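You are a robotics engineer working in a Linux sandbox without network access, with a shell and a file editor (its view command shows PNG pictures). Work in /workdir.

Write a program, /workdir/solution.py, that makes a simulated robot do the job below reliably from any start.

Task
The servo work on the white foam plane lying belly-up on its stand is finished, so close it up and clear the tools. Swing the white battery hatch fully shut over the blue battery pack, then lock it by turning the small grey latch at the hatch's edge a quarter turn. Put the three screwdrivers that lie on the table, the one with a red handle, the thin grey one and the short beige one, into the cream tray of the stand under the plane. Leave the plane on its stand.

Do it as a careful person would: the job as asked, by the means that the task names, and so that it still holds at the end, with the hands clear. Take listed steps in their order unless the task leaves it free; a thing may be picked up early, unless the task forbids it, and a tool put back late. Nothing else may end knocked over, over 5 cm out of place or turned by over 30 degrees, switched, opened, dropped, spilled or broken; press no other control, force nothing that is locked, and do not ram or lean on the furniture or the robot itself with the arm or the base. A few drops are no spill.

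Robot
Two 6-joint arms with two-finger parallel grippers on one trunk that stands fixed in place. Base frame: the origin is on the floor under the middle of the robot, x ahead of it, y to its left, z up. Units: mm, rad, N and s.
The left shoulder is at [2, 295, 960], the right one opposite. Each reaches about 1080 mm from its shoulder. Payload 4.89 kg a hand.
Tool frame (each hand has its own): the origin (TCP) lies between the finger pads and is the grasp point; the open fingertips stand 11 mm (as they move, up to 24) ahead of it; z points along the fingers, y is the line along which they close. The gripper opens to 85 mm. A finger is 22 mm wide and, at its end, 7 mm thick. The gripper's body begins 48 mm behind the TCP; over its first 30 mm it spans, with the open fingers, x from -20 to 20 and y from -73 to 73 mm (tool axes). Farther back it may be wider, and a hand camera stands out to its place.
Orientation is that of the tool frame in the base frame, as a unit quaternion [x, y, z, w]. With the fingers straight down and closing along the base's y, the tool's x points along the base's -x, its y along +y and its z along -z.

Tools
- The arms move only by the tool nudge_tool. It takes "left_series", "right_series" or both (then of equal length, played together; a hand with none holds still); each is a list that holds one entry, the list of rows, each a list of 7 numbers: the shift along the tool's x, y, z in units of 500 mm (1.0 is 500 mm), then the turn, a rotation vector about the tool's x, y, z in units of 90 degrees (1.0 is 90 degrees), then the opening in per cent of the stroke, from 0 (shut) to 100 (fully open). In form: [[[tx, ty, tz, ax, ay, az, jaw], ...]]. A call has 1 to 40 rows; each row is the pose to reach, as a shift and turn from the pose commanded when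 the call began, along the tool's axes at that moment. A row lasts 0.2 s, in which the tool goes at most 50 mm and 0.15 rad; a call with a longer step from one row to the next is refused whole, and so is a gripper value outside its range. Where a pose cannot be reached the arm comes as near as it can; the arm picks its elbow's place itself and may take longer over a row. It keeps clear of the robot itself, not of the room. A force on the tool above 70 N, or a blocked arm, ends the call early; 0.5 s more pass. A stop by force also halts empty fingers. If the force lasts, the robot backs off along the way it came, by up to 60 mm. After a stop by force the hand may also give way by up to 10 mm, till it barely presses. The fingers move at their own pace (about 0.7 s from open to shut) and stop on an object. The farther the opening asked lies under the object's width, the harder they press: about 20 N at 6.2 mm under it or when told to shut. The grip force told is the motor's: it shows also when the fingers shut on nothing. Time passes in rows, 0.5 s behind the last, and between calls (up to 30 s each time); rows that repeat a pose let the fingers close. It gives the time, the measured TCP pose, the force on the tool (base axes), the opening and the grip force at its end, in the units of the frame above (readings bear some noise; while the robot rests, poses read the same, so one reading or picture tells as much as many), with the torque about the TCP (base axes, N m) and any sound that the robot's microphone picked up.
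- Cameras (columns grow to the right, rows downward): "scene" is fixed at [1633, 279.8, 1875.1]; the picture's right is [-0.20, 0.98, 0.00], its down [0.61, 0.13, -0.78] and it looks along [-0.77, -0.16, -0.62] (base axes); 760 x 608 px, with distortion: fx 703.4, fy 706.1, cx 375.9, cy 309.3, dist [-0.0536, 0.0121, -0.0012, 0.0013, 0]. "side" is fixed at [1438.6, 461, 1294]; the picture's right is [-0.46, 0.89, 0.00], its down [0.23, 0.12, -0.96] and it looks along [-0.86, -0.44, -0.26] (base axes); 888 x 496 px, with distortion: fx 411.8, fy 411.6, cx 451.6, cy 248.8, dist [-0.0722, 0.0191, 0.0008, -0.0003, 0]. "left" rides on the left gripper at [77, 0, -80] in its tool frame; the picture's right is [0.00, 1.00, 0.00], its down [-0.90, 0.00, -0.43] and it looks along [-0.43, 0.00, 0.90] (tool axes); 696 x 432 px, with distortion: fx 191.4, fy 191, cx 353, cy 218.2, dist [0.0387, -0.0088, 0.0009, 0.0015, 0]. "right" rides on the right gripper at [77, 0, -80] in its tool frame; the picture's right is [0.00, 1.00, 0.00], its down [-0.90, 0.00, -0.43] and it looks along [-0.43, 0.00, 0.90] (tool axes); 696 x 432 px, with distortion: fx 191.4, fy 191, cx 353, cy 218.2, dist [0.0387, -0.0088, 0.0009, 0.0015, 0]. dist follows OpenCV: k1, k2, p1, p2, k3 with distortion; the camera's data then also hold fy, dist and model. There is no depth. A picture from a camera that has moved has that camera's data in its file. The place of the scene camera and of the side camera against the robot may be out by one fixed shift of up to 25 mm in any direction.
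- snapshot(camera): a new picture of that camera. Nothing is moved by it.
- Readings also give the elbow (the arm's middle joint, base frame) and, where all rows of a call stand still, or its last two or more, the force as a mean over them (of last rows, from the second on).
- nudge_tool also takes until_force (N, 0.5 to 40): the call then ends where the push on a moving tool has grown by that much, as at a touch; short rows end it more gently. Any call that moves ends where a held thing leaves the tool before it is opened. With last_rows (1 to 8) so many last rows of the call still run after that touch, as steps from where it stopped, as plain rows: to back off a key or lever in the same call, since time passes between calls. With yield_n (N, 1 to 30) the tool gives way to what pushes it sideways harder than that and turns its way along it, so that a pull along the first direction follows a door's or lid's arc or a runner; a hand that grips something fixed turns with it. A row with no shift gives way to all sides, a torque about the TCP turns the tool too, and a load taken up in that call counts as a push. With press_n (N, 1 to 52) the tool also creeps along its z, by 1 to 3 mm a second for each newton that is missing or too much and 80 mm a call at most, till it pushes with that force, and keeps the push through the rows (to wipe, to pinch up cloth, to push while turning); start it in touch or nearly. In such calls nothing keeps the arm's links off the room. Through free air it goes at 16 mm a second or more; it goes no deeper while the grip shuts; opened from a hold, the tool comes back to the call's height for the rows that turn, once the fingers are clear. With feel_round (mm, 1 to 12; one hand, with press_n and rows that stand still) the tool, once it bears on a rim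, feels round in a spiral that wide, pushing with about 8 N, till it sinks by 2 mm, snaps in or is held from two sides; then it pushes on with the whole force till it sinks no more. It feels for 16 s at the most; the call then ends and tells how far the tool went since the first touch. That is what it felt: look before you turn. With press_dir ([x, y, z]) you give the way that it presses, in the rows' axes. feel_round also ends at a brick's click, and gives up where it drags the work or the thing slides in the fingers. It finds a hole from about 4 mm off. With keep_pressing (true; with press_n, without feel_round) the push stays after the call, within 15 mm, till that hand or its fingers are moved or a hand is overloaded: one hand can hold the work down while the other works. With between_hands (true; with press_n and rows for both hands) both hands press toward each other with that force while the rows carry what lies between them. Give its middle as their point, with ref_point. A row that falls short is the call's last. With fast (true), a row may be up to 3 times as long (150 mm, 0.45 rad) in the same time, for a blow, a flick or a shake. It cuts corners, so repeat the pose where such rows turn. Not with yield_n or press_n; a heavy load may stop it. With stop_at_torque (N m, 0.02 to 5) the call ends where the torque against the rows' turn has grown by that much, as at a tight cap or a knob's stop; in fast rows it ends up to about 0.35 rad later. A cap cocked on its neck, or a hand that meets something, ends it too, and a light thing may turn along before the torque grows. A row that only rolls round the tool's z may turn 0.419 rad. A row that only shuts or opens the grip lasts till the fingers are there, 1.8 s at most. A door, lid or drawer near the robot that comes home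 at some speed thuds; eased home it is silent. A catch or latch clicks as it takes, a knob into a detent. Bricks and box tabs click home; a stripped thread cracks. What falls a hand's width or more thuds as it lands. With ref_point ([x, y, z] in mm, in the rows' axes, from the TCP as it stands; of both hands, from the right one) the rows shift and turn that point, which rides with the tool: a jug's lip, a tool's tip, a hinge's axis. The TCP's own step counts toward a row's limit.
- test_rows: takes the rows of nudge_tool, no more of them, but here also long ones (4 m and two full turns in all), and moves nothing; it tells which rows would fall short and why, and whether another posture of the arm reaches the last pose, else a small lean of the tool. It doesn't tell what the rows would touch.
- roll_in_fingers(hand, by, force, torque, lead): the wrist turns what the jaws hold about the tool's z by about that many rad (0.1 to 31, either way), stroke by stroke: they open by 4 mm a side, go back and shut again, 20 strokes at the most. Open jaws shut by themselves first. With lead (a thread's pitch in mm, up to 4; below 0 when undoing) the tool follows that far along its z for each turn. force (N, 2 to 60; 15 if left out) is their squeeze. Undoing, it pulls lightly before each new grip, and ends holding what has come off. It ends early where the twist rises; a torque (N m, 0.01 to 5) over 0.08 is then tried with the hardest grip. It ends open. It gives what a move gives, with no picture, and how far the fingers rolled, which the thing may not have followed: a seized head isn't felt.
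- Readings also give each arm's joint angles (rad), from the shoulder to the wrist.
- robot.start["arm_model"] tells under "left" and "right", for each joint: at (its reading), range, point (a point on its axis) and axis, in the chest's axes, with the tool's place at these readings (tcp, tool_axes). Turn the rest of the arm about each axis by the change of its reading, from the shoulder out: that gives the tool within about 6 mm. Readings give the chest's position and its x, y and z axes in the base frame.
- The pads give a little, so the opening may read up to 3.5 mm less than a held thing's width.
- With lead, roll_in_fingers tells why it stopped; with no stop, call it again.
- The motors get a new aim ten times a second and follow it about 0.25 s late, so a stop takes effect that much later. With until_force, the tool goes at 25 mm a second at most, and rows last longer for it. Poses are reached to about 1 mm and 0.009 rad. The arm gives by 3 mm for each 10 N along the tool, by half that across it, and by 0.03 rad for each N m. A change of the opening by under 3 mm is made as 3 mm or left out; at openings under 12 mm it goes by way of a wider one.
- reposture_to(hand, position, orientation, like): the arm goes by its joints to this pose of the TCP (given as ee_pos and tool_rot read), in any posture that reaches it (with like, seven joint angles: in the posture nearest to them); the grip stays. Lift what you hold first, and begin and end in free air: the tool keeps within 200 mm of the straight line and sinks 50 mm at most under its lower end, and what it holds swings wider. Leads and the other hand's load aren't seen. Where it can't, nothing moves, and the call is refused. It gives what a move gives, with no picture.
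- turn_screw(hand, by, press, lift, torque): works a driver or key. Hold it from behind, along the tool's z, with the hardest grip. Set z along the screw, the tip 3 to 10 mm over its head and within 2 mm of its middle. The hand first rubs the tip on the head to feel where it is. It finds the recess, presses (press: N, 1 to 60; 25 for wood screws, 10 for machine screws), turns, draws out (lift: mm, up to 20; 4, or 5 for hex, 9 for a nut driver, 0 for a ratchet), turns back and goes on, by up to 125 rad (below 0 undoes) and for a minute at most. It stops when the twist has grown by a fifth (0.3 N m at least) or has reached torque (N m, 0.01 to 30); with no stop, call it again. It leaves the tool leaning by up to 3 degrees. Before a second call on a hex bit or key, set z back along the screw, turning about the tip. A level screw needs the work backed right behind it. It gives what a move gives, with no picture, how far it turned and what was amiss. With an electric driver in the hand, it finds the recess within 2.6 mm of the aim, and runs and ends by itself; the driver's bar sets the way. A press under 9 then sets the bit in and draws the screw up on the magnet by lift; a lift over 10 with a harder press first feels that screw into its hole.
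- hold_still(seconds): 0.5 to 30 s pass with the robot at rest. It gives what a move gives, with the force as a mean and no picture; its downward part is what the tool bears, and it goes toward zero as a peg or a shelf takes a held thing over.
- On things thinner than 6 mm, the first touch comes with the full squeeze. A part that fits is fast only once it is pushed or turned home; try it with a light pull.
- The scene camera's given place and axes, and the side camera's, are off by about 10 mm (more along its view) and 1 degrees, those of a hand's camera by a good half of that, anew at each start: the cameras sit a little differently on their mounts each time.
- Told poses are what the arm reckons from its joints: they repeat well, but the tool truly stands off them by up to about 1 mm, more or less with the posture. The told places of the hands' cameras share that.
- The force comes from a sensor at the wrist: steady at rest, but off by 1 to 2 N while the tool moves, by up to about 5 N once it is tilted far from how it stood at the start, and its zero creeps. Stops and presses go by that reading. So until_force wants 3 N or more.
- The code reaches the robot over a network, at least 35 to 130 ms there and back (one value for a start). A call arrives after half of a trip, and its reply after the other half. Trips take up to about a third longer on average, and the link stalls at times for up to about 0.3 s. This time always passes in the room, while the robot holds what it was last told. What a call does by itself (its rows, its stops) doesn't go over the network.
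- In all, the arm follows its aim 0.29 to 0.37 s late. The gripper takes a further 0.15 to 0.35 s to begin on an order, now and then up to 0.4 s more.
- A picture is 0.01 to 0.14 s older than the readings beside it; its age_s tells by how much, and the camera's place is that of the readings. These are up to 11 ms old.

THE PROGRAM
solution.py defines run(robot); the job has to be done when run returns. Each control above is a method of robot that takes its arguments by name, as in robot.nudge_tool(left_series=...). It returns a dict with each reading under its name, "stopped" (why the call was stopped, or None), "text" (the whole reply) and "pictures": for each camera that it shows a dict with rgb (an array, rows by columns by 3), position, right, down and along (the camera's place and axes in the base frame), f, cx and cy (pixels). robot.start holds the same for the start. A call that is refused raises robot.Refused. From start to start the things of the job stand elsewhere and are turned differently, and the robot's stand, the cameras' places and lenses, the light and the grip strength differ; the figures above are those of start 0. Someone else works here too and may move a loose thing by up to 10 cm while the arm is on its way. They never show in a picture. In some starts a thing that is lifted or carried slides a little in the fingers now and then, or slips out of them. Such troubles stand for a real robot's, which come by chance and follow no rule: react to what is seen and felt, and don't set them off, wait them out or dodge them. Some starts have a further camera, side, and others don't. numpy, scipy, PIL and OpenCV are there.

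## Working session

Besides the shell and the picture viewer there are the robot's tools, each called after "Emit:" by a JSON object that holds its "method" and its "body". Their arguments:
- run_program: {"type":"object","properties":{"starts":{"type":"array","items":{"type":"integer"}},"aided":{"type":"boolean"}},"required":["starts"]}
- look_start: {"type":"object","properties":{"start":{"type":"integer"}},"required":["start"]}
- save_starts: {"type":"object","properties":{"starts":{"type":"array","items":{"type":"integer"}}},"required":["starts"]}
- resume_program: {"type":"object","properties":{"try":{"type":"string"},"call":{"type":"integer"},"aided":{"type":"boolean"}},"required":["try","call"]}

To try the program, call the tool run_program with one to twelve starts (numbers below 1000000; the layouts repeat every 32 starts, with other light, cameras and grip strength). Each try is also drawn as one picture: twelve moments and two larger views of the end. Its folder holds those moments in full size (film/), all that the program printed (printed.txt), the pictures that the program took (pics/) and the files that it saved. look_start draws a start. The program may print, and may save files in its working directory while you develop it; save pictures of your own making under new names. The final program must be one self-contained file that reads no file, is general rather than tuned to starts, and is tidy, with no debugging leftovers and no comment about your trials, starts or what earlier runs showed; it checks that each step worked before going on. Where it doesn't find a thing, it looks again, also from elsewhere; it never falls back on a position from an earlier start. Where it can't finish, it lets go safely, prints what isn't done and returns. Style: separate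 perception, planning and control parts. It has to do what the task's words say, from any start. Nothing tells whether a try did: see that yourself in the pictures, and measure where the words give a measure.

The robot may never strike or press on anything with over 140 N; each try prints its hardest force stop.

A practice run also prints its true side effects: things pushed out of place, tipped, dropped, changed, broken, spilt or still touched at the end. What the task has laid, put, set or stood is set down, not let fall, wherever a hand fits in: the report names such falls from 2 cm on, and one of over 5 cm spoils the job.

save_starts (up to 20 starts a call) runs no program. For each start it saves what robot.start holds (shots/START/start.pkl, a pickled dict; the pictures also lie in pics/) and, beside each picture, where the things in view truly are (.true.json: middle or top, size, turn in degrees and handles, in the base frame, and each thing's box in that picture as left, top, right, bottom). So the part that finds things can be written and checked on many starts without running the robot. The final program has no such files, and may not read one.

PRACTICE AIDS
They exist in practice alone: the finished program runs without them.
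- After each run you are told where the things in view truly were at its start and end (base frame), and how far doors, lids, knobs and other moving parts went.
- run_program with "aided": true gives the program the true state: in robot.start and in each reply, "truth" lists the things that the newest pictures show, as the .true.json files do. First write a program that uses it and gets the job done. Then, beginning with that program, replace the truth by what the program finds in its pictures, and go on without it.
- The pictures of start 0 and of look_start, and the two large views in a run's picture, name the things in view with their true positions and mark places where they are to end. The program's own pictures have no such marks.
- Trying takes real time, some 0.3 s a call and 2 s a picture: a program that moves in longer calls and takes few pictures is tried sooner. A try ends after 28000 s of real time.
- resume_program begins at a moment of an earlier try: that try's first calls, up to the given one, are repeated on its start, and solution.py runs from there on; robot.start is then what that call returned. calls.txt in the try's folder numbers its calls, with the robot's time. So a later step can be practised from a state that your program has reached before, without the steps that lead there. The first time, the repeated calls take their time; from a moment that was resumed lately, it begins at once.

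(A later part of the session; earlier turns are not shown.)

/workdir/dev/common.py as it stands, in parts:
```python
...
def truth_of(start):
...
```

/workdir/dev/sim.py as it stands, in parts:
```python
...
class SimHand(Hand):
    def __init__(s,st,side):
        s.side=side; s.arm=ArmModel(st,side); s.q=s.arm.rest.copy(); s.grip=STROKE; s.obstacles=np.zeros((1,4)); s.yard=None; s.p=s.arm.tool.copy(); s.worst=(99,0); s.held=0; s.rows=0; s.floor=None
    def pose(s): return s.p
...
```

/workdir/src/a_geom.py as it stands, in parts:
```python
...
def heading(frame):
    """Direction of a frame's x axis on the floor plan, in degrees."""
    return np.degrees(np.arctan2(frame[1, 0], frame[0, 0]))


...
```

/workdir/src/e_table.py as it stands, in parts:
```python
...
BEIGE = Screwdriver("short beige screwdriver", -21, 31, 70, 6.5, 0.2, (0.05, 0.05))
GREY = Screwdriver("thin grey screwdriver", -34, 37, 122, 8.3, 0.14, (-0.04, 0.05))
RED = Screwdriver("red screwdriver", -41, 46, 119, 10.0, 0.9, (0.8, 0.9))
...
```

```bash
cd /workdir && cat src/d_plane.py src/e_table.py; cat dev/common.py dev/note.py dev/build.py dev/summ.py
```

```text
# ======================================================================== perception: the plane, its hatch and its latch
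# The plane's frame has its origin in the latch's pivot, level with the shut hatch; x points to the nose, z up.

VENTS = ((-105.5, -18.7, 10.4), (-150.0, -24.4, 7.8), (-188.0, -28.6, 6.0))     # holes in the belly: x, z, radius
HINGE = np.array([0.0, -45.3, -1.2])                                            # a point on the hatch's hinge line


def gear_outline():
    """The wire of the landing gear, next to the latch."""
    outline = Outline()
    for side in (1, -1):
        outline.line((-21, side * 4, -5.1), (-21, side * 13, -5.1), (1.2, 0, 0), 6)
        outline.line((-21.4, side * 35, 1.7), (-27.2, side * 95, 56), (1.5, 0, 0), 8)
    return outline


def plane_outline():
    outline = gear_outline()
    for x, z, radius in VENTS:
        outline.ring((x, 0, z), (radius, 0, 0.1 * radius), (0, radius, 0), 12)
    for side in (1, -1):
        outline.ring((-28.3, side * 117.3, 69.8), (13.6, 0, 0), (0, 0, 13.6), 12, -1)
        outline.edge((-260, side * 23.6, -45), (-190, side * 33.6, -45), (0, -side, 0), 6)
        outline.edge((-170, side * 30.6, -28), (-100, side * 38.9, -28), (0, -side, 0), 6)
        outline.edge((-80, side * 36, -12), (-35, side * 40, -12), (0, -side, 0), 4)
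    return outline


def dark_spots(view, count):
    """Pixel places of the most striking round dark spots."""
    smooth = cv2.GaussianBlur(view.channels["light"], (0, 0), 4.5)
    xx, yy, xy = (cv2.Sobel(smooth, cv2.CV_32F, *order) for order in ((2, 0), (0, 2), (1, 1)))
    strength = np.where(xx > 0, xx * yy - xy * xy, 0) * view.clear
    rows, columns = np.nonzero(strength == cv2.dilate(strength, np.ones((13, 13))))
    best = np.argsort(-strength[rows, columns])[:count]
    return np.column_stack([columns[best], rows[best]])


def fit_plane(views, guess, spread=1.0):
    outline = plane_outline()
    guess, _ = climb(lambda frames: outline.score(views, frames, 3, 1.5), guess, spread * np.array([6, 6, 8, 3, 3, 3]))
    return climb(lambda frames: outline.score(views, frames, 1.2, 0.7, 0.4), guess, (1.5, 1.5, 2, 1, 1, 1))


def find_plane(views):
    """The plane's frame and how well it fits: each dark spot is tried as the belly's first hole, at any height and turn."""
    outline, seen = plane_outline(), views[0]
    rays = seen.rays(dark_spots(seen, 20)) @ seen.pose[:3, :3].T
    rays = rays[rays[:, 2] < -0.5]
    holes = seen.pose[:3, 3] + np.concatenate([rays * drop / -rays[:, 2:] for drop in np.geomspace(150, 520, 30)])
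    turns = displaced([(0, 0, 0, 0, 0, yaw) for yaw in range(0, 360, 5)]) @ pose((-VENTS[0][0], 0, -VENTS[0][1]))
    frames = (pose(holes)[:, None] @ turns).reshape(-1, 4, 4)
    frames = outline.best([seen], frames, 5, 2.5, 2000)
    return max((fit_plane(views, frame) for frame in outline.best(views, frames, 5, 2.5, 3)), key=lambda fit: fit[1])


def hatch_frame(plane, angle):
    """The plane's frame, swung about the hinge with the hatch."""
    return plane @ pose(HINGE, turned("x", angle)) @ pose(-HINGE)


def hatch_angle(views, plane):
    """How far the hatch stands open, in degrees, by its free edge, its two ends and its slots."""
    outline = Outline().edge((14, 43.6, 0), (58, 43.6, 0), (0, -1, 0), 10).edge((100, 43.6, 0), (142, 43.6, 0), (0, -1, 0), 10)
    outline.edge((9.3, -15, -1), (9.3, 41, -1), (1, 0, 0), 10).edge((146, -15, -1), (146, 41, -1), (-1, 0, 0), 10)
    for x in (111.3, 119.3, 127.3):
        outline.line((x, -14, 0), (x, 14, 0), (1.8, 0, 0), 3)
    angles = np.arange(-5, 170, 0.5)
    frames = np.array([hatch_frame(plane, angle) for angle in angles])
    scores = [np.nan_to_num(np.tanh(np.abs(outline.contrasts(view, frames, 1.2, 0.7)) / 0.12)) for view in views]
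    return angles[np.mean(scores, axis=(0, 2)).argmax()]


def latch_angle(views, plane):
    """How far the grey latch's tongue is turned away from the hatch, in degrees: 0 is locked, 90 is open."""
    tongue = Outline().line((8, 0, 1.5), (16, 0, 1.5), (0, 5.2, 0), 9).edge((17.2, -4, 1.5), (17.2, 4, 1.5), (1, 0, 0), 9)
    angles = np.arange(-30, 120, 0.5)
    turns = displaced([(0, 0, 0, 0, 0, angle) for angle in angles])
    off_the_gap = np.abs(apply(turns, tongue.points)[..., 0] - 6.7) > 4
    contrasts = np.nan_to_num([np.tanh(tongue.contrasts(view, plane @ turns, 1.0, 0.7) / 0.25) for view in views])
    return angles[((contrasts.mean(axis=0) * off_the_gap).sum(axis=1) / (off_the_gap.sum(axis=1) + 2)).argmax()]


# ======================================================================== perception: the tray and the screwdrivers
# The tray's frame has its origin in the middle of its rim; x points to the plane's nose, z up.
# A screwdriver's frame has its origin on its axis, where the handle is gripped; x points to the tip, z up.

TRAY_HALF = np.array([106.0, 150.0])
TRAY_FLOOR, TABLE = -25.0, -54.0                                # heights in the tray's frame

# Its handle's colour is told by how much warmer it is than the cloth, and how much warmer and pinker than the tray.
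Screwdriver = namedtuple("Screwdriver", "name butt neck tip radius warmth tint")
BEIGE = Screwdriver("short beige screwdriver", -21, 31, 70, 6.5, 0.2, (0.05, 0.05))
GREY = Screwdriver("thin grey screwdriver", -34, 37, 122, 8.3, 0.14, (-0.04, 0.05))
RED = Screwdriver("red screwdriver", -41, 46, 119, 10.0, 0.9, (0.8, 0.9))


def find_tray(views, guess, leeway):
    """The cream tray's frame, sought within the leeway (x, y, z) round the guess, and how well it fits."""
    x, y = TRAY_HALF
    cream = Outline("warmth").edge((-x, 10 - y, 0), (-x, y - 10, 0), (1, 0, 0), 24)
    cream.edge((10 - x, -y, 0), (x - 10, -y, 0), (0, 1, 0), 10).edge((10 - x, y, 0), (x - 10, y, 0), (0, -1, 0), 16)
    cream.edge((10 - x, y - 2, -34), (x - 10, y - 2, -34), (0, -1, 0), 10)
    rim = Outline().edge((-x, 0, 0), (-x, y - 10, 0), (1, 0, 0), 12).edge((x, 0, 0), (x, y - 30, 0), (-1, 0, 0), 12)
    rim.line((10 - x, y - 1, 0), (x - 10, y - 1, 0), (0, 1.3, 0), 12, -1)

    def score(frames):
        return cream.score(views, frames, 2, 1.0, 0.1) + rim.score(views, frames, 1, 0.7)

    spans = [range(-far, far + 1, step) for far, step in zip(leeway, (6, 6, 10))]
    tray = cream.best(views, guess @ displaced(list(itertools.product(*spans, [0], [0], range(-8, 9, 4)))), 6, 1.5, 1)[0]
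    spread = np.array([2, 2, min(leeway[2], 3), 0, 0, 1])
    tray, _ = climb(lambda frames: cream.score(views, frames, 4, 1.5, 0.1), tray, 2 * spread)
    return climb(score, tray, spread)


def shaft_outline(tool, end):
    return Outline().line((tool.neck + 5, 0, 0), (end, 0, 0), (0, 1.8, 0), 12)


def screwdriver_parts(tool):
    """Outlines of the handle's sides and ends, which are warmer in colour than the cloth, and of the shaft.

    All but the last have to show; the last is the whole shaft, which may stick out over the table's edge.
    """
    radius = tool.radius
    parts = [Outline("warmth").edge((tool.butt + 5, side * radius, 0), (tool.neck - 12, side * radius, 0), (0, -side, 0), 8)
             for side in (1, -1)]
    parts.append(Outline("warmth").edge((tool.butt, -radius / 3, 0), (tool.butt, radius / 3, 0), (1, 0, 0), 3))
    parts.append(Outline("warmth").edge((tool.neck - 2, -radius / 2, 0), (tool.neck - 2, radius / 2, 0), (-1, 0, 0), 2))
    return parts + [shaft_outline(tool, tool.neck + 30), shaft_outline(tool, tool.tip - 8)]


def part_scores(tool, parts, views, frames, reach):
    """For each part and frame, how clearly the part shows in those views that have it in sight."""
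    scores = []
    for part in parts:
        full = 0.7 * tool.warmth if part.channel == "warmth" else 0.1
        shown = np.tanh(np.array([part.contrasts(view, frames, reach, 0.8) for view in views]) / full)
        scores.append(np.nansum(shown, axis=(0, 2)) / np.maximum(np.isfinite(shown).sum(axis=(0, 2)), len(part.points)))
    return np.array(scores)


def warm_spots(views, level, extent):
    """Places on a level frame, within its extent, that are warmer in colour than what lies round them."""
    xs, ys = (np.arange(*span, 3.0) for span in extent)
    rows = level @ pose([(0, y, 0) for y in ys])
    maps = np.array([view.sample("warmth", 1.0, rows, [(x, 0, 0) for x in xs]) for view in views])
    seen = np.isfinite(maps).sum(axis=0)
    warmth = np.where(seen > 0, np.nansum(maps, axis=0) / np.maximum(seen, 1), 9).astype(np.float32)
    above = cv2.morphologyEx(warmth, cv2.MORPH_TOPHAT, cv2.getStructuringElement(cv2.MORPH_ELLIPSE, (11, 11)))
    j, i = np.nonzero(cv2.erode(np.where(seen > 0, above, 0), np.ones((3, 3))) > 0.04)
    return np.column_stack([xs[i], ys[j], np.zeros(len(i))])


def has_colour(tool, views, frames):
    """For each frame, whether it has the colour of this screwdriver's handle, with even cloth round it."""
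    def warmth(points):
        return np.ma.masked_invalid(np.hstack([view.sample("warmth", 1.0, frames, points) for view in views]))

    along = np.linspace(tool.butt + 6, tool.neck - 18, 5)
    stripes = [np.ma.median(warmth([(x, y * tool.radius, 0) for x in along]), axis=1) for y in (-0.5, 0, 0.5)]
    handle = np.ma.stack(stripes).max(axis=0)                       # a highlight may run along one of the stripes
    around = warmth([(x, side * (tool.radius + 8), 0) for x in np.linspace(tool.butt, tool.tip, 8) for side in (1, -1)])
    cloth = np.ma.median(around, axis=1)
    even = (np.abs(around - cloth[:, None]) < 0.07).mean(axis=1) > 0.6
    share = (handle - cloth) / tool.warmth
    return (even & (share > 0.4) & (share < 1.8)).filled(False)


def find_screwdriver(tool, views, table, extent):
    """The screwdriver's frame if it lies on the table (a level frame) within the extent in x and y, else None."""
    if not views:
        return None
    parts, level = screwdriver_parts(tool), table @ pose((0, 0, tool.radius - 0.5))
    turns = displaced([(0, 0, 0, 0, 0, yaw) for yaw in range(0, 360, 10)])
    frames = (level @ pose(warm_spots(views, level, extent))[:, None] @ turns).reshape(-1, 4, 4)
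    if len(frames):
        frames = frames[in_batches(lambda batch: has_colour(tool, views, batch), frames)]
    if not len(frames):
        return None
    rough = in_batches(lambda batch: part_scores(tool, parts[:4], views, batch, 4).mean(axis=0), frames)
    best, found = 0.33, None
    for _ in range(8):
        frame = frames[rough.argmax()]
        rough[(np.linalg.norm(frames[:, :3, 3] - frame[:3, 3], axis=1) < 25) & (frames[:, :3, 0] @ frame[:3, 0] > 0)] = -1
        frame, _ = climb(lambda f: part_scores(tool, parts, views, f, 2.5).mean(axis=0), frame, (3, 2, 0, 0, 0, 4), 8, 80)
        weakest = part_scores(tool, parts[:-1], views, frame[None], 3).min()
        LOG.append((tool.name, frame, part_scores(tool, parts, views, frame[None], 3)[:, 0]))
        if weakest > best and has_colour(tool, views, frame[None])[0]:
            best, found = weakest, frame
    return found


def shows_in_tray(tool, view, tray):
    """Whether the screwdriver lies within the tray: a dark shaft, with a handle of the right tint behind it."""
    def tints(frames, points):
        return np.stack([view.sample(channel, 1.5, frames, points) for channel in ("warmth", "pinkness")], axis=-1)

    def likeness(frames, points):
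        misses = np.linalg.norm(tints(frames, points) - cream - tool.tint, axis=-1) / np.linalg.norm(tool.tint)
        return np.nan_to_num(np.exp(-misses ** 2 / 0.7)).mean(axis=1)

    def score(frames):
        ends = apply(np.linalg.inv(tray) @ frames, [(tool.butt + 5, 0, 0), (tool.tip - 5, 0, 0)])
        within = (np.abs(ends[..., :2]) < TRAY_HALF).all(axis=(1, 2))
        return within * np.minimum(likeness(frames, handle), shaft.score([view], frames, 2, 0.7, 0.15))

    shaft, handle = shaft_outline(tool, tool.tip - 8), [(x, 0, 0) for x in np.linspace(tool.butt + 8, tool.neck - 8, 8)]
    places = tray @ pose(list(itertools.product(range(-98, 99, 2), range(-140, 141, 5), [TRAY_FLOOR + tool.radius])))
    cream = np.nanmedian(tints(places, handle[:1]), axis=(0, 1))
    places = places[np.argsort(-likeness(places, [(-3, 0, 0), (3, 0, 0), (0, -3, 0), (0, 3, 0)]))[:200]]
    frames = (places[:, None] @ displaced([(0, 0, 0, 0, 0, yaw) for yaw in range(0, 360, 3)])).reshape(-1, 4, 4)
    frame, fit = climb(score, frames[in_batches(score, frames).argmax()], (3, 1, 0, 0, 0, 1), 6, 80)
    NOTE("in tray", tool, np.linalg.inv(tray) @ frame, fit, likeness(frame[None], handle), shaft.score([view], frame[None], 2, 0.7, 0.15))
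    return fit > 0.58
import sys,pickle,json,glob,time,os
sys.path.insert(0,'/workdir/dev')
for f in sorted(glob.glob('/workdir/src/[a-y]_*.py')): exec(compile(open(f).read(),f,'exec'))
from mont import mont
np.set_printoptions(suppress=True,linewidth=200,precision=2)
def loadrun(d,cam):
    out={}
    for f in sorted(glob.glob(f'{d}/pics/*_{cam}.png')):
        p=json.load(open(f[:-3]+'json')); p['rgb']=cv2.imread(f)[...,::-1].copy(); out[int(f.split('/')[-1].split('_')[0])]=p
    return out
def mview(p,mount):
    v=View(p); v.pose=v.told@np.linalg.inv(TOLD_MOUNT)@mount; return v
def showmount(m):
    D=np.linalg.inv(TOLD_MOUNT)@m
    return np.r_[m[:3,3],np.degrees(Rotation.from_matrix(D[:3,:3]).as_rotvec())]
_y=unit([43,248,6]); _x=unit([0.984,-0.1735,-0.047]); _z=unit(np.cross(_x,_y)); _x=np.cross(_y,_z)
P6=pose([649.3,-89,1126],np.c_[_x,_y,_z])
def ortho(v,F,xr,yr,z,res,grid=None):
    xs=np.arange(xr[0],xr[1],res); ys=np.arange(yr[1],yr[0],-res)
    X,Y=np.meshgrid(xs,ys); u,w=v.project(F,np.c_[X.ravel(),Y.ravel(),np.full(X.size,z)])
    im=np.clip(cv2.remap(v.rgb[...,::-1].copy(),u.reshape(X.shape),w.reshape(X.shape),cv2.INTER_CUBIC),0,255).astype(np.uint8)
    if grid:
        o=im.copy()
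        for g in np.arange(np.ceil(xr[0]/grid)*grid,xr[1],grid):
            c=int(round((g-xr[0])/res)); cv2.line(o,(c,0),(c,len(ys)),(0,200,0),1)
            for t in (im,o): cv2.putText(t,'%g'%g,(c+2,len(ys)-4),0,0.4,(0,0,255),1)
        for g in np.arange(np.ceil(yr[0]/grid)*grid,yr[1],grid):
            c=int(round((yr[1]-g)/res)); cv2.line(o,(0,c),(len(xs),c),(0,200,0),1)
            for t in (im,o): cv2.putText(t,'%g'%g,(2,c-2),0,0.4,(0,0,255),1)
        im=cv2.addWeighted(im,0.6,o,0.4,0)
    return im
def draw(v,F,pts,k=2,col=(0,0,255),im=None,r=1):
    if im is None: im=cv2.resize(v.rgb[...,::-1].astype(np.uint8),None,fx=k,fy=k,interpolation=cv2.INTER_CUBIC)
    for u in zip(*v.project(F,pts)):
        if abs(u[0])<5000 and abs(u[1])<5000: cv2.circle(im,tuple(np.round((np.array(u)+.5)*k-.5).astype(int).tolist()),r,col,-1)
    return im
def dev(F,G=None):
    D=np.linalg.inv(P6 if G is None else G)@F; return np.r_[D[:3,3],np.degrees(Rotation.from_matrix(D[:3,:3]).as_rotvec())]
LOG=[];COL=[];PLAN=[]
OFF={'flat screwdriver':(RED,-38),'fine screwdriver':(GREY,-45),'pocket screwdriver':(BEIGE,-25)}
def truth_of(start):
    d={}
    for f in glob.glob(f'/workdir/shots/{start%32}/pics/*.true.json'):
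        for t in json.load(open(f))['things']: d[t['name']]=t
    out={OFF[n][0]:pose((*d[n]['centre'][:2],760+OFF[n][0].radius-0.5),turned('z',d[n]['yaw']))@pose((OFF[n][1],0,0)) for n in OFF if n in d}
    sh=(-35.4,35.4,0) if start%32 in (3,7,8,10,14,22,30) else (0,0,0)
    out['plane']=pose(sh)@P6@displaced([0,0,0,0,0.1,-0.25]); out['tray']=pose(sh)@pose((741,-71.5,814),turned('z',-11.6))
    return out

def _f(a):
    if isinstance(a,np.ndarray) and a.shape==(4,4): return '[%.1f %.1f %.1f yaw %.1f]'%(*a[:3,3],heading(a))
    if isinstance(a,Screwdriver): return a.name
    if isinstance(a,(float,np.floating)): return '%.2f'%a
    return str(a)
def NOTE(*a): print(*[_f(x) for x in a])
np.set_printoptions(suppress=True,linewidth=220,precision=2)
LOG=[];COL=[];PLAN=[]
def _fmt(a):
    if isinstance(a,np.ndarray) and a.shape==(4,4): return '[%.1f %.1f %.1f yaw %.1f]'%(*a[:3,3],heading(a))
    if isinstance(a,dict) and 'clock' in a:
        s=_SIDE[0]
        return 't=%s F=%s open=%s/%s stop=%s %s'%(a['clock'],a[s+'_force'],a[s+'_opening'],a[s+'_finger_force'],a['stopped'] and a['stopped'].replace('the force on the tool changed by as much as was asked','FELT').replace('stopped in row','').replace(' hand)',')')[:(24 if 'as was asked' in a['stopped'] else 120)],[l for l in a['text'].split('\n') if 'heard' in l] or '')
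    if isinstance(a,View): return ''
    if isinstance(a,Screwdriver): return a.name.split()[-2]
    if isinstance(a,list): return '['+' '.join(_fmt(x) for x in a)+']'
    if isinstance(a,(float,np.floating)): return '%.2f'%a
    return str(a)
def NOTE(*a):
    with open('notes.txt','a') as f: print(*[_fmt(x) for x in a],file=f)
_SIDE=['right']
_play=Hand.play
def play(self,poses,**o):
    _SIDE[0]=self.side
    j=self.joints(); worst=(1e9,0)
    for p in poses:
        j=self.arm.solve(p,j)
        if j is None: break
        g=self.arm.gaps(j,self.obstacles)
        if g.min()<worst[0]: worst=(g.min(),int(g.argmin()))
    r=_play(self,poses,**o)
    if worst[0]<12 or j is None: NOTE('  room',self.side,worst[0],'part',worst[1],'t',self.reading['clock'],'' if j is not None else 'NO IK')
    h=[l for l in self.reading['text'].split('\n') if 'heard' in l]
    if h or (r and not o): NOTE('  ..',self.reading)
    return r
Hand.play=play
_snap=Hand.snapshot
def snapshot(self):
    p=_snap(self)
    with open('snaps.txt','a') as f: print(self.side,self.reading['clock'],self.opening(),file=f)
    return p
Hand.snapshot=snapshot
import glob,sys
parts=[open(f).read() for f in sorted(glob.glob('/workdir/src/[0a-z]_*.py'))]
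txt=''.join(parts)
for extra in sys.argv[1:]: txt+='\n\n'+open(extra).read()
open('/workdir/solution.py','w').write(txt)
import pickle,json,glob,numpy as np,cv2
for s in range(32):
    try: d=pickle.load(open(f'shots/{s}/start.pkl','rb'))
    except: continue
    T={}
    for f in glob.glob(f'shots/{s}/pics/*.true.json'):
        for t in json.load(open(f))['things']: T[t['name']]=t
    print(s,list(d['pictures']),d['left_ee_pos'],d['right_ee_pos'],d['chest position'],d['pictures']['scene']['position'])
    for n in ['foam trainer plane','parts tray','flat screwdriver','fine screwdriver','pocket screwdriver']:
        if n in T: print('   ',n,T[n]['centre'],T[n]['yaw'],T[n]['size'],T[n]['foot_top_z'])
    for n in ['battery hatch','hatch latch']:
        if n in T: print('   ',n,T[n]['pivot'],T[n]['axis'],T[n]['now'],T[n]['handles'])
```

```bash
cd /workdir && sed -i 's/s.rows=0; s.floor=None/s.rows=0; s.floor=None; s.mount=TOLD_MOUNT/' dev/sim.py && time OMP_NUM_THREADS=1 timeout 560 python3 dev/sim.py 2>&1 | tail -40
```

```text
multiprocessing.pool.RemoteTraceback: 
"""
Traceback (most recent call last):
  File "/workdir/dev/sim.py", line 45, in trial
    b.stow(t); out.append(' '.join('%g'%round(x) for x in common.PLAN))
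    ~~~~~~^^^
  File "/workdir/src/r_tools.py", line 161, in stow
    down = self.reach_down(transfer)
  File "/workdir/src/r_tools.py", line 99, in reach_down
    NOTE("touch", felt, np.linalg.inv(aim) @ hand.pose(), hand.reading)
                                                          ^^^^^^^^^^^^
AttributeError: 'SimHand' object has no attribute 'reading'
"""

The above exception was the direct cause of the following exception:

Traceback (most recent call last):
  File "/workdir/dev/sim.py", line 51, in <module>
    for s,r in enumerate(pool.map(trial,[(s,None,None) for s in range(32)])): print(s,' | '.join(r[0]),float(r[1][0]),r[1][1],r[2])
                         ~~~~~~~~^^^^^^^^^^^^^^^^^^^^^^^^^^^^^^^^^^^^^^^^^^
AttributeError: 'SimHand' object has no attribute 'reading'
real	0m3.690s
user	0m6.450s
sys	0m0.217s
```

```bash
cd /workdir && sed -i 's/s.mount=TOLD_MOUNT/s.mount=TOLD_MOUNT; s.reading=None/' dev/sim.py && time OMP_NUM_THREADS=1 timeout 560 python3 dev/sim.py 2>&1 | tail -40
```

```text
0 0 29 0 10 0 0 15 15 | 0 36 180 -5 0 0 18 18 | 0 33 180 -5 0 0 18 18 13.9 7 2.3
1 0 29 0 10 0 0 15 15 | 0 36 180 -5 0 0 18 18 | 0 33 180 -5 0 0 18 18 13.9 7 2.4
2 0 29 180 -10 0 0 15 15 | 0 36 180 -5 0 0 18 18 | 0 33 180 -5 0 0 18 18 14.3 4 2.0
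3 0 29 180 0 -6 -4 18 18 | -9 36 180 0 0 0 16 15 | 0 33 180 0 0 4 15 15 8.5 5 2.7
4 0 29 0 10 0 0 15 15 | 0 36 180 -5 0 0 18 18 | 0 33 180 -5 0 0 18 18 13.9 7 2.1
5 0 29 180 -10 0 0 14 14 | 0 36 180 -5 0 0 18 18 | 0 33 180 -5 0 0 18 18 14.2 4 2.1
6 0 29 0 10 0 0 14 14 | 0 36 180 -5 0 0 18 18 | 0 33 180 -5 0 0 18 18 13.9 7 2.1
7 0 29 180 0 -6 -4 18 18 | 0 36 180 -5 0 0 18 17 | 0 33 180 0 0 4 15 15 14.5 8 2.1
8 0 29 180 0 -6 -4 18 18 | 0 36 180 -5 0 0 18 17 | 0 33 180 0 0 4 15 15 14.5 8 2.9
9 0 29 180 -10 0 0 15 15 | 0 36 180 -5 0 0 18 18 | 0 33 180 -5 0 0 18 18 14.2 4 2.8
10 0 29 180 0 -6 -4 18 18 | 0 36 180 -5 0 0 18 17 | 0 33 180 0 0 4 15 15 14.5 8 2.8
11 0 29 180 -10 0 0 15 15 | 0 36 180 -5 0 0 18 18 | 0 33 180 -5 0 0 18 18 14.2 4 2.6
12 0 29 0 10 0 0 14 14 | -9 36 180 0 0 -4 18 18 | 0 33 180 -5 0 0 18 18 13.9 7 2.7
13 0 29 0 10 0 0 15 15 | -9 36 0 -5 0 0 18 15 | 0 33 180 -5 0 0 18 18 8.3 5 2.9
14 0 29 180 0 -6 -4 18 18 | 0 36 180 -5 0 -4 18 18 | 0 33 180 0 0 4 15 15 14.5 8 2.4
15 0 29 0 10 0 0 15 15 | 0 36 180 -5 0 0 18 18 | 0 33 180 -5 0 0 18 18 13.9 7 1.9
16 0 29 180 -10 0 0 15 15 | 0 36 180 -5 0 0 18 18 | 0 33 180 -5 0 0 18 18 14.2 4 2.3
17 0 29 0 10 0 0 14 14 | 0 36 180 -5 0 0 18 18 | 0 33 180 -5 0 0 18 18 13.9 7 1.9
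18 0 29 180 -10 0 0 15 15 | 0 36 180 -5 0 0 18 18 | 0 33 180 -5 0 0 18 18 14.4 4 2.3
19 0 29 180 -10 0 0 15 15 | 0 36 180 -5 0 0 18 18 | 0 33 180 -5 0 0 18 18 14.2 4 2.2
20 0 29 0 10 0 0 14 14 | 0 36 180 -5 0 0 18 18 | 0 33 180 -5 0 0 18 18 13.9 7 2.7
21 0 29 180 -10 0 0 15 15 | 0 36 180 -5 0 0 18 18 | 0 33 180 -5 0 0 18 18 14.2 4 1.9
22 0 29 180 0 -6 -4 18 18 | 0 36 180 -5 0 0 18 17 | 0 33 180 0 0 4 15 15 14.5 8 2.0
23 0 29 180 -10 0 0 15 15 | 0 36 180 -5 0 0 18 18 | 0 33 180 -5 0 0 18 18 14.3 4 2.0
24 0 29 0 10 0 0 15 15 | 0 36 180 -5 0 0 18 18 | 0 33 180 -5 0 0 18 18 13.9 7 2.1
25 0 29 0 10 0 0 15 15 | 0 36 180 -5 0 0 18 18 | 0 33 180 -5 0 0 18 18 13.9 7 2.1
26 0 29 0 10 0 0 15 15 | -9 36 0 0 0 0 18 15 | 0 33 180 -5 0 0 18 18 8.5 5 2.3
27 0 29 180 -10 0 0 15 15 | 0 36 180 -5 0 0 18 18 | 0 33 180 -5 0 0 18 18 14.2 4 2.3
28 0 29 0 10 0 0 14 14 | 0 36 180 -5 0 0 18 18 | 0 33 180 -5 0 0 18 18 13.9 7 1.9
29 0 29 180 -10 0 0 15 15 | 0 36 180 -5 0 0 18 18 | 0 33 180 -5 0 0 18 18 14.2 4 1.8
30 0 29 180 0 -6 -4 18 18 | 0 36 180 -5 0 -4 18 18 | 0 33 180 0 0 4 15 15 14.5 8 2.2
31 0 29 180 -10 0 0 14 14 | 0 36 180 -5 0 0 18 18 | 0 33 180 -5 0 0 18 18 14.2 4 1.9
real	0m37.247s
user	1m12.553s
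sys	0m0.155s
```

```bash
cd /workdir && cat > dev/simshift.py <<'EOF'
from sim import *
if __name__=='__main__':
    start=int(sys.argv[1]); tool={'b':BEIGE,'g':GREY,'r':RED}[sys.argv[2]]
    g=list(range(-100,101,20))
    jobs=[(start,tool,(x,y)) for y in g[::-1] for x in g if x*x+y*y<=100**2]
    with mp.Pool(2) as pool: R=dict(zip([j[2] for j in jobs],pool.map(trial,jobs,1)))
    tr=truth_of(start); L=np.linalg.inv(tr['tray'])@tr[tool]
    print(start,tool.name,L[:3,3],heading(L),'max time',max(r[2] for r in R.values()))
    print('     '+''.join('%6d'%(L[0,3]+x) for x in g))
    for y in g[::-1]:
        row=''
        for x in g:
            if (x,y) not in R: row+='      '; continue
            o,w,t=R[x,y]
            row+='%6s'%('F'+o[0][5:8] if o[-1].startswith('FAIL') else '%.0f'%w[0])
        print('%5d'%(L[1,3]+y)+row)
    print(set(o[0][-1] for o in R.values() if o[0][-1].startswith('FAIL')))
EOF
time OMP_NUM_THREADS=1 timeout 560 python3 dev/simshift.py 0 b; python3 dev/build.py dev/note.py
```

```text
0 short beige screwdriver [-125.82  198.58  -48.  ] 146.6 max time 3.3
       -225  -205  -185  -165  -145  -125  -105   -85   -65   -45   -25
  298                                  21                              
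  278                17    17    17    17    17  Fthe  Fthe            
  258          17    17    17    17    17    17    17     8  Fthe      
  238          17    17    17    17    17    17    17    17    24      
  218          16    16    15    15    17    17    17    17    17      
  198    16    16    16    16    18    14     8     8    12    12    12
  178           9    16    16    16    18    16    25    17    17      
  158          11    10    14     9    12    20    19    19    20      
  138          17    17     7     8    16    24    23    26  Fthe      
  118              Fthe     2    14    17    20    16  Fthe            
   98                                  17                              
{'FAIL the arm has no room to take it'}
real	0m37.949s
user	1m14.651s
sys	0m0.157s
```

Emit:
{"method": "run_program", "body": {"starts": [40,32]}}

```text
start 40: the program ran to its end; ended at 243 s after 111 calls; force stops 0; side effects: none; picture: runs/011_start40/film.png
truly, at the start (base frame, mm): battery hatch middle [686.0, -105.0, 1166.0], turned to 80.0 degrees (shut 0.0, open 165.0); hatch latch middle [615.0, -51.0, 1131.0], turned to 90.0 degrees (shut 0.0, open 90.0); flat screwdriver middle [717.0, 370.0, 770.0], turned 170.0 degrees; parts tray middle [705.0, -36.0, 797.0], turned 168.0 degrees; fine screwdriver middle [681.0, 267.0, 768.0], turned 135.0 degrees; pocket screwdriver middle [605.0, 202.0, 766.0], turned 135.0 degrees; left main wheel middle [567.0, -175.0, 1194.0], turned to -0.2 degrees (shut 0.0, open 360.0); elevator link adjuster middle [211.0, -20.0, 1092.0], turned to 360.0 degrees (shut 0.0, open 1080.0); right main wheel middle [611.0, 73.0, 1200.0], turned to -0.2 degrees (shut 0.0, open 360.0);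 elevator middle [173.0, 25.0, 1068.0], turned to 3.0 degrees (shut 0.0, open 30.0); rudder link adjuster middle [219.0, 45.0, 1033.0], turned to -360.0 degrees (shut 0.0, open 1080.0); foam trainer plane middle [554.0, -41.0, 1037.0], turned 170.0 degrees; battery strap middle [656.0, -80.0, 1086.0], its own corners [[661.0, -94.0, 1064.0], [645.0, -92.0, 1065.0], [653.0, -53.0, 1090.0], [669.0, -56.0, 1089.0]], 79% lying open; battery pack middle [659.0, -72.0, 1074.0], turned 170.0 degrees; battery lead middle [732.0, -85.0, 1089.0]; rudder middle [146.0, 33.0, 976.0], turned to -3.0 degrees (shut 0.0, open 35.0)
truly, at the end (base frame, mm): battery hatch middle [691.0, -65.0, 1121.0], turned to -0.0 degrees (shut 0.0, open 165.0); hatch latch middle [617.0, -55.0, 1131.0], turned to 0.1 degrees (shut 0.0, open 90.0); flat screwdriver middle [643.0, 34.0, 798.0], turned -101.0 degrees; parts tray middle [704.0, -35.0, 797.0], turned 169.0 degrees; fine screwdriver middle [695.0, 27.0, 797.0], turned -101.0 degrees; pocket screwdriver middle [674.0, 52.0, 795.0], turned -101.0 degrees; left main wheel middle [567.0, -175.0, 1193.0], turned to -0.1 degrees (shut 0.0, open 360.0); right main wheel middle [611.0, 73.0, 1200.0], turned to -0.0 degrees (shut 0.0, open 360.0); elevator trim slider middle [907.0, 146.0, 815.0], slid to 0.0 (shut -9.0, open 9.0); foam trainer plane middle [554.0, -41.0, 1037.0], turned 170.0 degrees; elevator stick middle [925.0, 115.0, 831.0], turned to -0.0 degrees (shut 0.0, open 25.0); servo tester knob middle [855.0, 425.0, 785.0], turned to -120.0 degrees (shut -120.0, open 120.0); servo horn middle [813.0, 459.0, 788.0], turned to -45.0 degrees (shut 0.0, open 60.0); transmitter power switch middle [949.0, 159.0, 814.0], slid to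 11.0 (shut 0.0, open 11.0); servo tester middle [849.0, 431.0, 773.0], turned 135.0 degrees; aileron gimbal middle [925.0, 115.0, 802.0], turned to 0.0 degrees (shut 0.0, open 25.0)
truly, parts that move: battery hatch turns from 0 (shut) to 165 (open) degrees: 80 at the start, -0 to 80 on the way, -0 at the end; hatch latch turns from 0 (shut) to 90 (open) degrees: 90 at the start, 0.1 to 90 on the way, 0.1 at the end; left main wheel turns from 0 (shut) to 360 (open) degrees: -0.2 at the start, -0.2 to -0.1 on the way, -0.1 at the end; elevator link adjuster turns from 0 (shut) to 1080 (open) degrees: 360 at the start, 360 to 360 on the way, 360 at the end; right main wheel turns from 0 (shut) to 360 (open) degrees: -0.2 at the start, -0.2 to -0 on the way, -0 at the end; elevator turns from 0 (shut) to 30 (open) degrees: 3 at the start, 3 to 3.4 on the way, 3.4 at the end; rudder link adjuster turns from 0 (shut) to 1080 (open) degrees: -360 at the start, -360 to -360 on the way, -360 at the end; rudder turns from 0 (shut) to 35 (open) degrees: -3 at the start, -3 to -3 on the way, -3 at the end
The hatch is shut and locked, and the three screwdrivers lie in the tray.

start 32: the program ran to its end; ended at 239 s after 110 calls; force stops 0; side effects: none; picture: runs/011_start32/film.png
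truly, at the start (base frame, mm): battery hatch middle [721.0, -140.0, 1166.0], turned to 80.0 degrees (shut 0.0, open 165.0); hatch latch middle [650.0, -86.0, 1131.0], turned to 90.0 degrees (shut 0.0, open 90.0); flat screwdriver middle [758.0, 361.0, 770.0], turned 117.0 degrees; parts tray middle [741.0, -72.0, 797.0], turned 168.0 degrees; fine screwdriver middle [716.0, 232.0, 768.0], turned 135.0 degrees; pocket screwdriver middle [640.0, 166.0, 766.0], turned 135.0 degrees; elevator link adjuster middle [246.0, -55.0, 1092.0], turned to 360.0 degrees (shut 0.0, open 1080.0); right main wheel middle [646.0, 38.0, 1200.0], turned to -0.2 degrees (shut 0.0, open 360.0); elevator middle [209.0, -11.0, 1068.0], turned to 3.0 degrees (shut 0.0, open 30.0); rudder middle [181.0, -3.0, 976.0], turned to -3.0 degrees (shut 0.0, open 35.0)
truly, at the end (base frame, mm): battery hatch middle [726.0, -101.0, 1121.0], turned to -0.0 degrees (shut 0.0, open 165.0); hatch latch middle [652.0, -90.0, 1131.0], turned to 0.0 degrees (shut 0.0, open 90.0); flat screwdriver middle [677.0, -2.0, 798.0], turned -101.0 degrees; parts tray middle [739.0, -71.0, 797.0], turned 169.0 degrees; fine screwdriver middle [727.0, -9.0, 797.0], turned -102.0 degrees; pocket screwdriver middle [709.0, 17.0, 795.0], turned -99.0 degrees; left main wheel middle [602.0, -211.0, 1193.0], turned to 0.0 degrees (shut 0.0, open 360.0); right main wheel middle [646.0, 37.0, 1200.0], turned to 0.0 degrees (shut 0.0, open 360.0); elevator trim slider middle [942.0, 111.0, 815.0], slid to 0.0 (shut -9.0, open 9.0); foam trainer plane middle [589.0, -76.0, 1037.0], turned 170.0 degrees; elevator stick middle [960.0, 80.0, 831.0], turned to -0.0 degrees (shut 0.0, open 25.0); battery pack middle [694.0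, -108.0, 1074.0], turned 170.0 degrees; servo tester knob middle [890.0, 390.0, 785.0], turned to -120.0 degrees (shut -120.0, open 120.0); servo horn middle [849.0, 424.0, 788.0], turned to -45.0 degrees (shut 0.0, open 60.0); transmitter power switch middle [984.0, 124.0, 814.0], slid to 11.0 (shut 0.0, open 11.0); battery strap middle [691.0, -115.0, 1085.0], its own corners [[696.0, -130.0, 1064.0], [680.0, -127.0, 1064.0], [688.0, -88.0, 1090.0], [704.0, -91.0, 1089.0]], 78% lying open
truly, parts that move: battery hatch turns from 0 (shut) to 165 (open) degrees: 80 at the start, -0 to 80 on the way, -0 at the end; hatch latch turns from 0 (shut) to 90 (open) degrees: 90 at the start, -0 to 90 on the way, 0 at the end; elevator link adjuster turns from 0 (shut) to 1080 (open) degrees: 360 at the start, 360 to 360 on the way, 360 at the end; right main wheel turns from 0 (shut) to 360 (open) degrees: -0.2 at the start, -0.2 to -0 on the way, 0 at the end; elevator turns from 0 (shut) to 30 (open) degrees: 3 at the start, 3 to 3.4 on the way, 3.4 at the end; rudder turns from 0 (shut) to 35 (open) degrees: -3 at the start, -3 to -3 on the way, -3 at the end; left main wheel turns from 0 (shut) to 360 (open) degrees: -0.2 at the start, -0.2 to -0 on the way, 0 at the end; nose wheel turns from 0 (shut) to 360 (open) degrees: -0.2 at the start, -0.2 to -0.1 on the way, -0.1 at the end
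The hatch is shut and locked, and the three screwdrivers lie in the tray.
```

```bash
cd /workdir && cut -c1-190 runs/011_start40/notes.txt && echo && cut -c1-190 runs/011_start32/notes.txt
```

```text
  .. t=29.7 F=[-0.4, 0.3, 0.8] open=0.0/26.3 stop= 13 (right): FELT; the c ['heard: thud']
hatch 0.15 0.50 [613.6 -53.4 1125.3 yaw -10.1]
latch turn [0.6 -0.6 29.2 yaw -179.6] t=53.8 F=[0.0, -0.6, 0.2] open=4.2/32.8 stop=None 
latch 92.00 -2.00 [613.5 -53.4 1125.2 yaw -10.1]
  room right 41.98 part 0 t 66.40 NO IK
tray [707.5 -36.6 813.4 yaw -11.0] 0.75 [72.1 -3.2 -70.5 yaw 89.2]
plan beige [621.7 182.7 765.4 yaw 135.0] [0 29.00 180 0 -6 -4 18.00 18.00]
seen beige [620.1 184.6 765.4 yaw 136.5]
touch True [0.3 0.1 0.6 yaw 0.0] t=105.0 F=[-0.4, -0.5, 1.2] open=28.9/0.1 stop= 21 (left): FELT; the co 
grip [0.3 0.5 -2.8 yaw -0.0] t=108.3 F=[-0.2, -0.5, 0.2] open=13.3/35.7 stop=None 
leg  [-126.4 202.6 40.6 yaw -32.5] t=110.6 F=[-0.3, -0.4, -0.4] open=13.3/36.1 stop=None 
leg  [-59.7 280.5 40.6 yaw 90.0] t=118.5 F=[0.0, 0.2, -0.2] open=13.3/35.6 stop=None 
leg  [-50.2 103.8 41.0 yaw 90.0] t=121.5 F=[0.1, 0.3, 0.0] open=13.3/36.0 stop=None 
laid True [-0.4 0.1 -2.4 yaw -0.0] 2.39 t=127.9 F=[0.3, 0.0, 1.1] open=13.3/35.5 stop= 22 (left): FELT; the co 
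tray again [-0.1 1.3 0.0 yaw -0.0] 0.81
in tray beige [-44.9 102.5 -18.5 yaw -93.7] 0.95 [0.95] [0.95]
plan red [754.0 362.9 771.3 yaw 170.6] [0 36.00 180 -5 0 -4 18.00 18.00]
seen red [754.7 363.1 771.3 yaw 170.2]
touch True [0.2 -0.9 3.8 yaw 0.0] t=157.9 F=[-0.2, -0.4, 2.0] open=36.5/0.2 stop= 22 (left): FELT; the co 
grip [0.4 0.8 0.7 yaw -0.1] t=161.5 F=[-0.2, 0.0, 0.2] open=22.0/35.7 stop=None 
leg  [-28.7 401.1 43.3 yaw 1.2] t=163.8 F=[-0.1, -0.3, -0.8] open=22.0/35.9 stop=None 
leg  [-60.4 279.9 43.3 yaw 90.4] t=172.4 F=[-0.4, -0.2, -0.2] open=22.0/35.7 stop=None 
leg  [-73.3 96.5 43.7 yaw 90.0] t=175.5 F=[0.2, 0.3, 0.0] open=22.0/35.8 stop=None 
laid True [0.5 0.1 0.9 yaw -0.3] -0.89 t=182.3 F=[-0.3, -0.2, 2.1] open=22.0/35.5 stop= 24 (left): FELT; the co 
tray again [-2.2 1.5 0.0 yaw 0.5] 0.80
in tray red [-76.4 97.0 -15.0 yaw -89.0] 0.87 [0.91] [0.87]
plan grey [710.5 235.5 768.7 yaw 135.6] [0 32.60 180 0 0 4 15.67 15.67]
seen grey [709.8 236.3 768.7 yaw 135.9]
touch True [-0.4 -0.1 2.8 yaw -0.3] t=210.7 F=[-0.4, 0.2, 2.0] open=32.3/0.1 stop= 22 (left): FELT; the co 
grip [0.5 0.2 -0.2 yaw 0.2] t=214.3 F=[0.3, 0.1, 0.2] open=17.9/35.4 stop=None 
leg  [-49.7 267.8 41.7 yaw -33.3] t=216.5 F=[0.3, 0.0, -0.8] open=17.9/35.6 stop=None 
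leg  [-59.9 280.3 41.4 yaw 90.2] t=223.9 F=[0.3, -0.5, -0.5] open=17.9/34.9 stop=None 
leg  [-26.1 101.7 41.3 yaw 89.8] t=227.0 F=[0.1, 0.0, -0.2] open=17.9/35.3 stop=None 
laid True [0.4 0.9 -4.7 yaw 0.1] 4.71 t=233.2 F=[0.0, -0.3, 1.0] open=17.9/36.1 stop= 21 (left): FELT; the co 
tray again [-2.2 1.1 0.0 yaw 0.5] 0.83
in tray grey [-25.6 105.0 -16.7 yaw -88.8] 0.83 [0.95] [0.83]

  .. t=31.0 F=[-0.8, -0.2, 0.7] open=0.0/9.6 stop= 14 (right): FELT; the c ['heard: thud']
hatch 0.06 0.00 [649.2 -88.5 1125.7 yaw -10.0]
latch turn [0.3 -0.7 28.4 yaw -179.9] t=55.8 F=[-1.2, -1.6, -0.7] open=3.9/17.1 stop=None 
latch 91.50 -1.50 [649.0 -88.9 1125.9 yaw -9.8]
  room right 19.99 part 0 t 68.80 NO IK
tray [738.3 -73.0 814.0 yaw -12.0] 0.78 [76.2 1.6 -75.0 yaw 90.3]
plan beige [656.5 148.2 766.0 yaw 134.3] [0 29.00 180 -10 0 0 13.98 13.98]
seen beige [656.2 148.7 766.0 yaw 135.8]
  room left 8.22 part 7 t 106.10 
touch True [-0.3 -0.3 1.1 yaw -0.1] t=106.1 F=[-0.5, -0.2, 0.2] open=28.8/0.1 stop= 21 (left): FELT; the co 
grip [-0.2 -0.0 -3.3 yaw -0.1] t=109.5 F=[-0.7, 0.2, 3.7] open=13.5/19.2 stop=None 
leg  [-123.0 197.3 40.0 yaw -32.1] t=111.7 F=[0.0, 0.0, -0.5] open=13.2/19.8 stop=None 
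leg  [-59.2 279.6 41.3 yaw 89.9] t=119.5 F=[0.5, 0.2, -0.3] open=13.2/19.6 stop=None 
leg  [-49.6 107.8 40.2 yaw 89.9] t=122.4 F=[0.7, 0.6, -0.5] open=13.2/19.5 stop=None 
laid True [-0.5 -0.3 -3.0 yaw -0.0] 3.08 t=128.7 F=[-0.5, 0.3, 1.2] open=13.2/19.8 stop= 22 (left): FELT; the co 
tray again [1.0 1.0 0.0 yaw -0.0] 0.86
in tray beige [-53.2 103.0 -18.5 yaw -87.8] 0.95 [0.96] [0.95]
plan red [777.5 324.9 771.4 yaw 118.1] [0 36.00 180 -5 0 -4 18.00 18.00]
seen red [776.4 325.8 771.4 yaw 117.9]
touch True [-0.2 0.5 3.5 yaw -0.0] t=155.9 F=[-0.2, 0.3, 1.1] open=36.0/0.0 stop= 22 (left): FELT; the co 
grip [0.3 -0.4 0.8 yaw -0.1] t=159.4 F=[0.1, 0.1, -0.3] open=21.9/20.3 stop=None 
leg  [-45.3 396.9 43.0 yaw -50.0] t=161.5 F=[0.1, 0.1, -0.6] open=21.9/20.1 stop=None 
leg  [-59.3 280.2 42.9 yaw 90.6] t=169.0 F=[0.1, 0.3, -1.1] open=21.9/20.0 stop=None 
leg  [-74.8 96.0 42.6 yaw 90.1] t=172.1 F=[0.2, 0.1, -0.3] open=21.9/20.0 stop=None 
laid True [0.1 0.8 0.8 yaw -0.4] -0.89 t=178.7 F=[0.6, 0.4, 1.0] open=21.9/20.3 stop= 24 (left): FELT; the co 
tray again [-0.6 1.5 0.0 yaw 0.5] 0.87
in tray red [-76.0 96.8 -15.0 yaw -89.6] 0.89 [0.92] [0.89]
plan grey [746.6 199.4 769.2 yaw 134.7] [0 32.60 180 -5 0 0 18.00 18.00]
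seen grey [746.5 201.7 769.2 yaw 135.6]
touch True [-0.5 -0.1 2.8 yaw -0.1] t=207.3 F=[-0.7, -0.5, 0.9] open=32.7/0.0 stop= 21 (left): FELT; the co 
grip [0.5 0.1 -0.5 yaw -0.1] t=210.5 F=[-0.5, -0.6, 0.1] open=18.0/20.1 stop=None 
leg  [-47.8 269.1 41.7 yaw -32.3] t=212.7 F=[-0.1, -0.7, -0.4] open=18.0/19.7 stop=None 
leg  [-59.6 280.3 42.6 yaw 90.1] t=220.0 F=[-0.1, -0.8, -0.5] open=18.0/20.1 stop=None 
leg  [-25.7 103.5 42.2 yaw 89.6] t=223.1 F=[0.3, 0.1, -0.5] open=18.0/20.2 stop=None 
laid True [0.1 0.5 -3.1 yaw -0.2] 3.10 t=229.3 F=[0.3, -0.7, 0.7] open=18.0/19.7 stop= 22 (left): FELT; the co 
tray again [-0.4 1.6 0.0 yaw 0.6] 0.88
in tray grey [-24.9 103.3 -16.7 yaw -90.3] 0.89 [0.89] [0.89]
```

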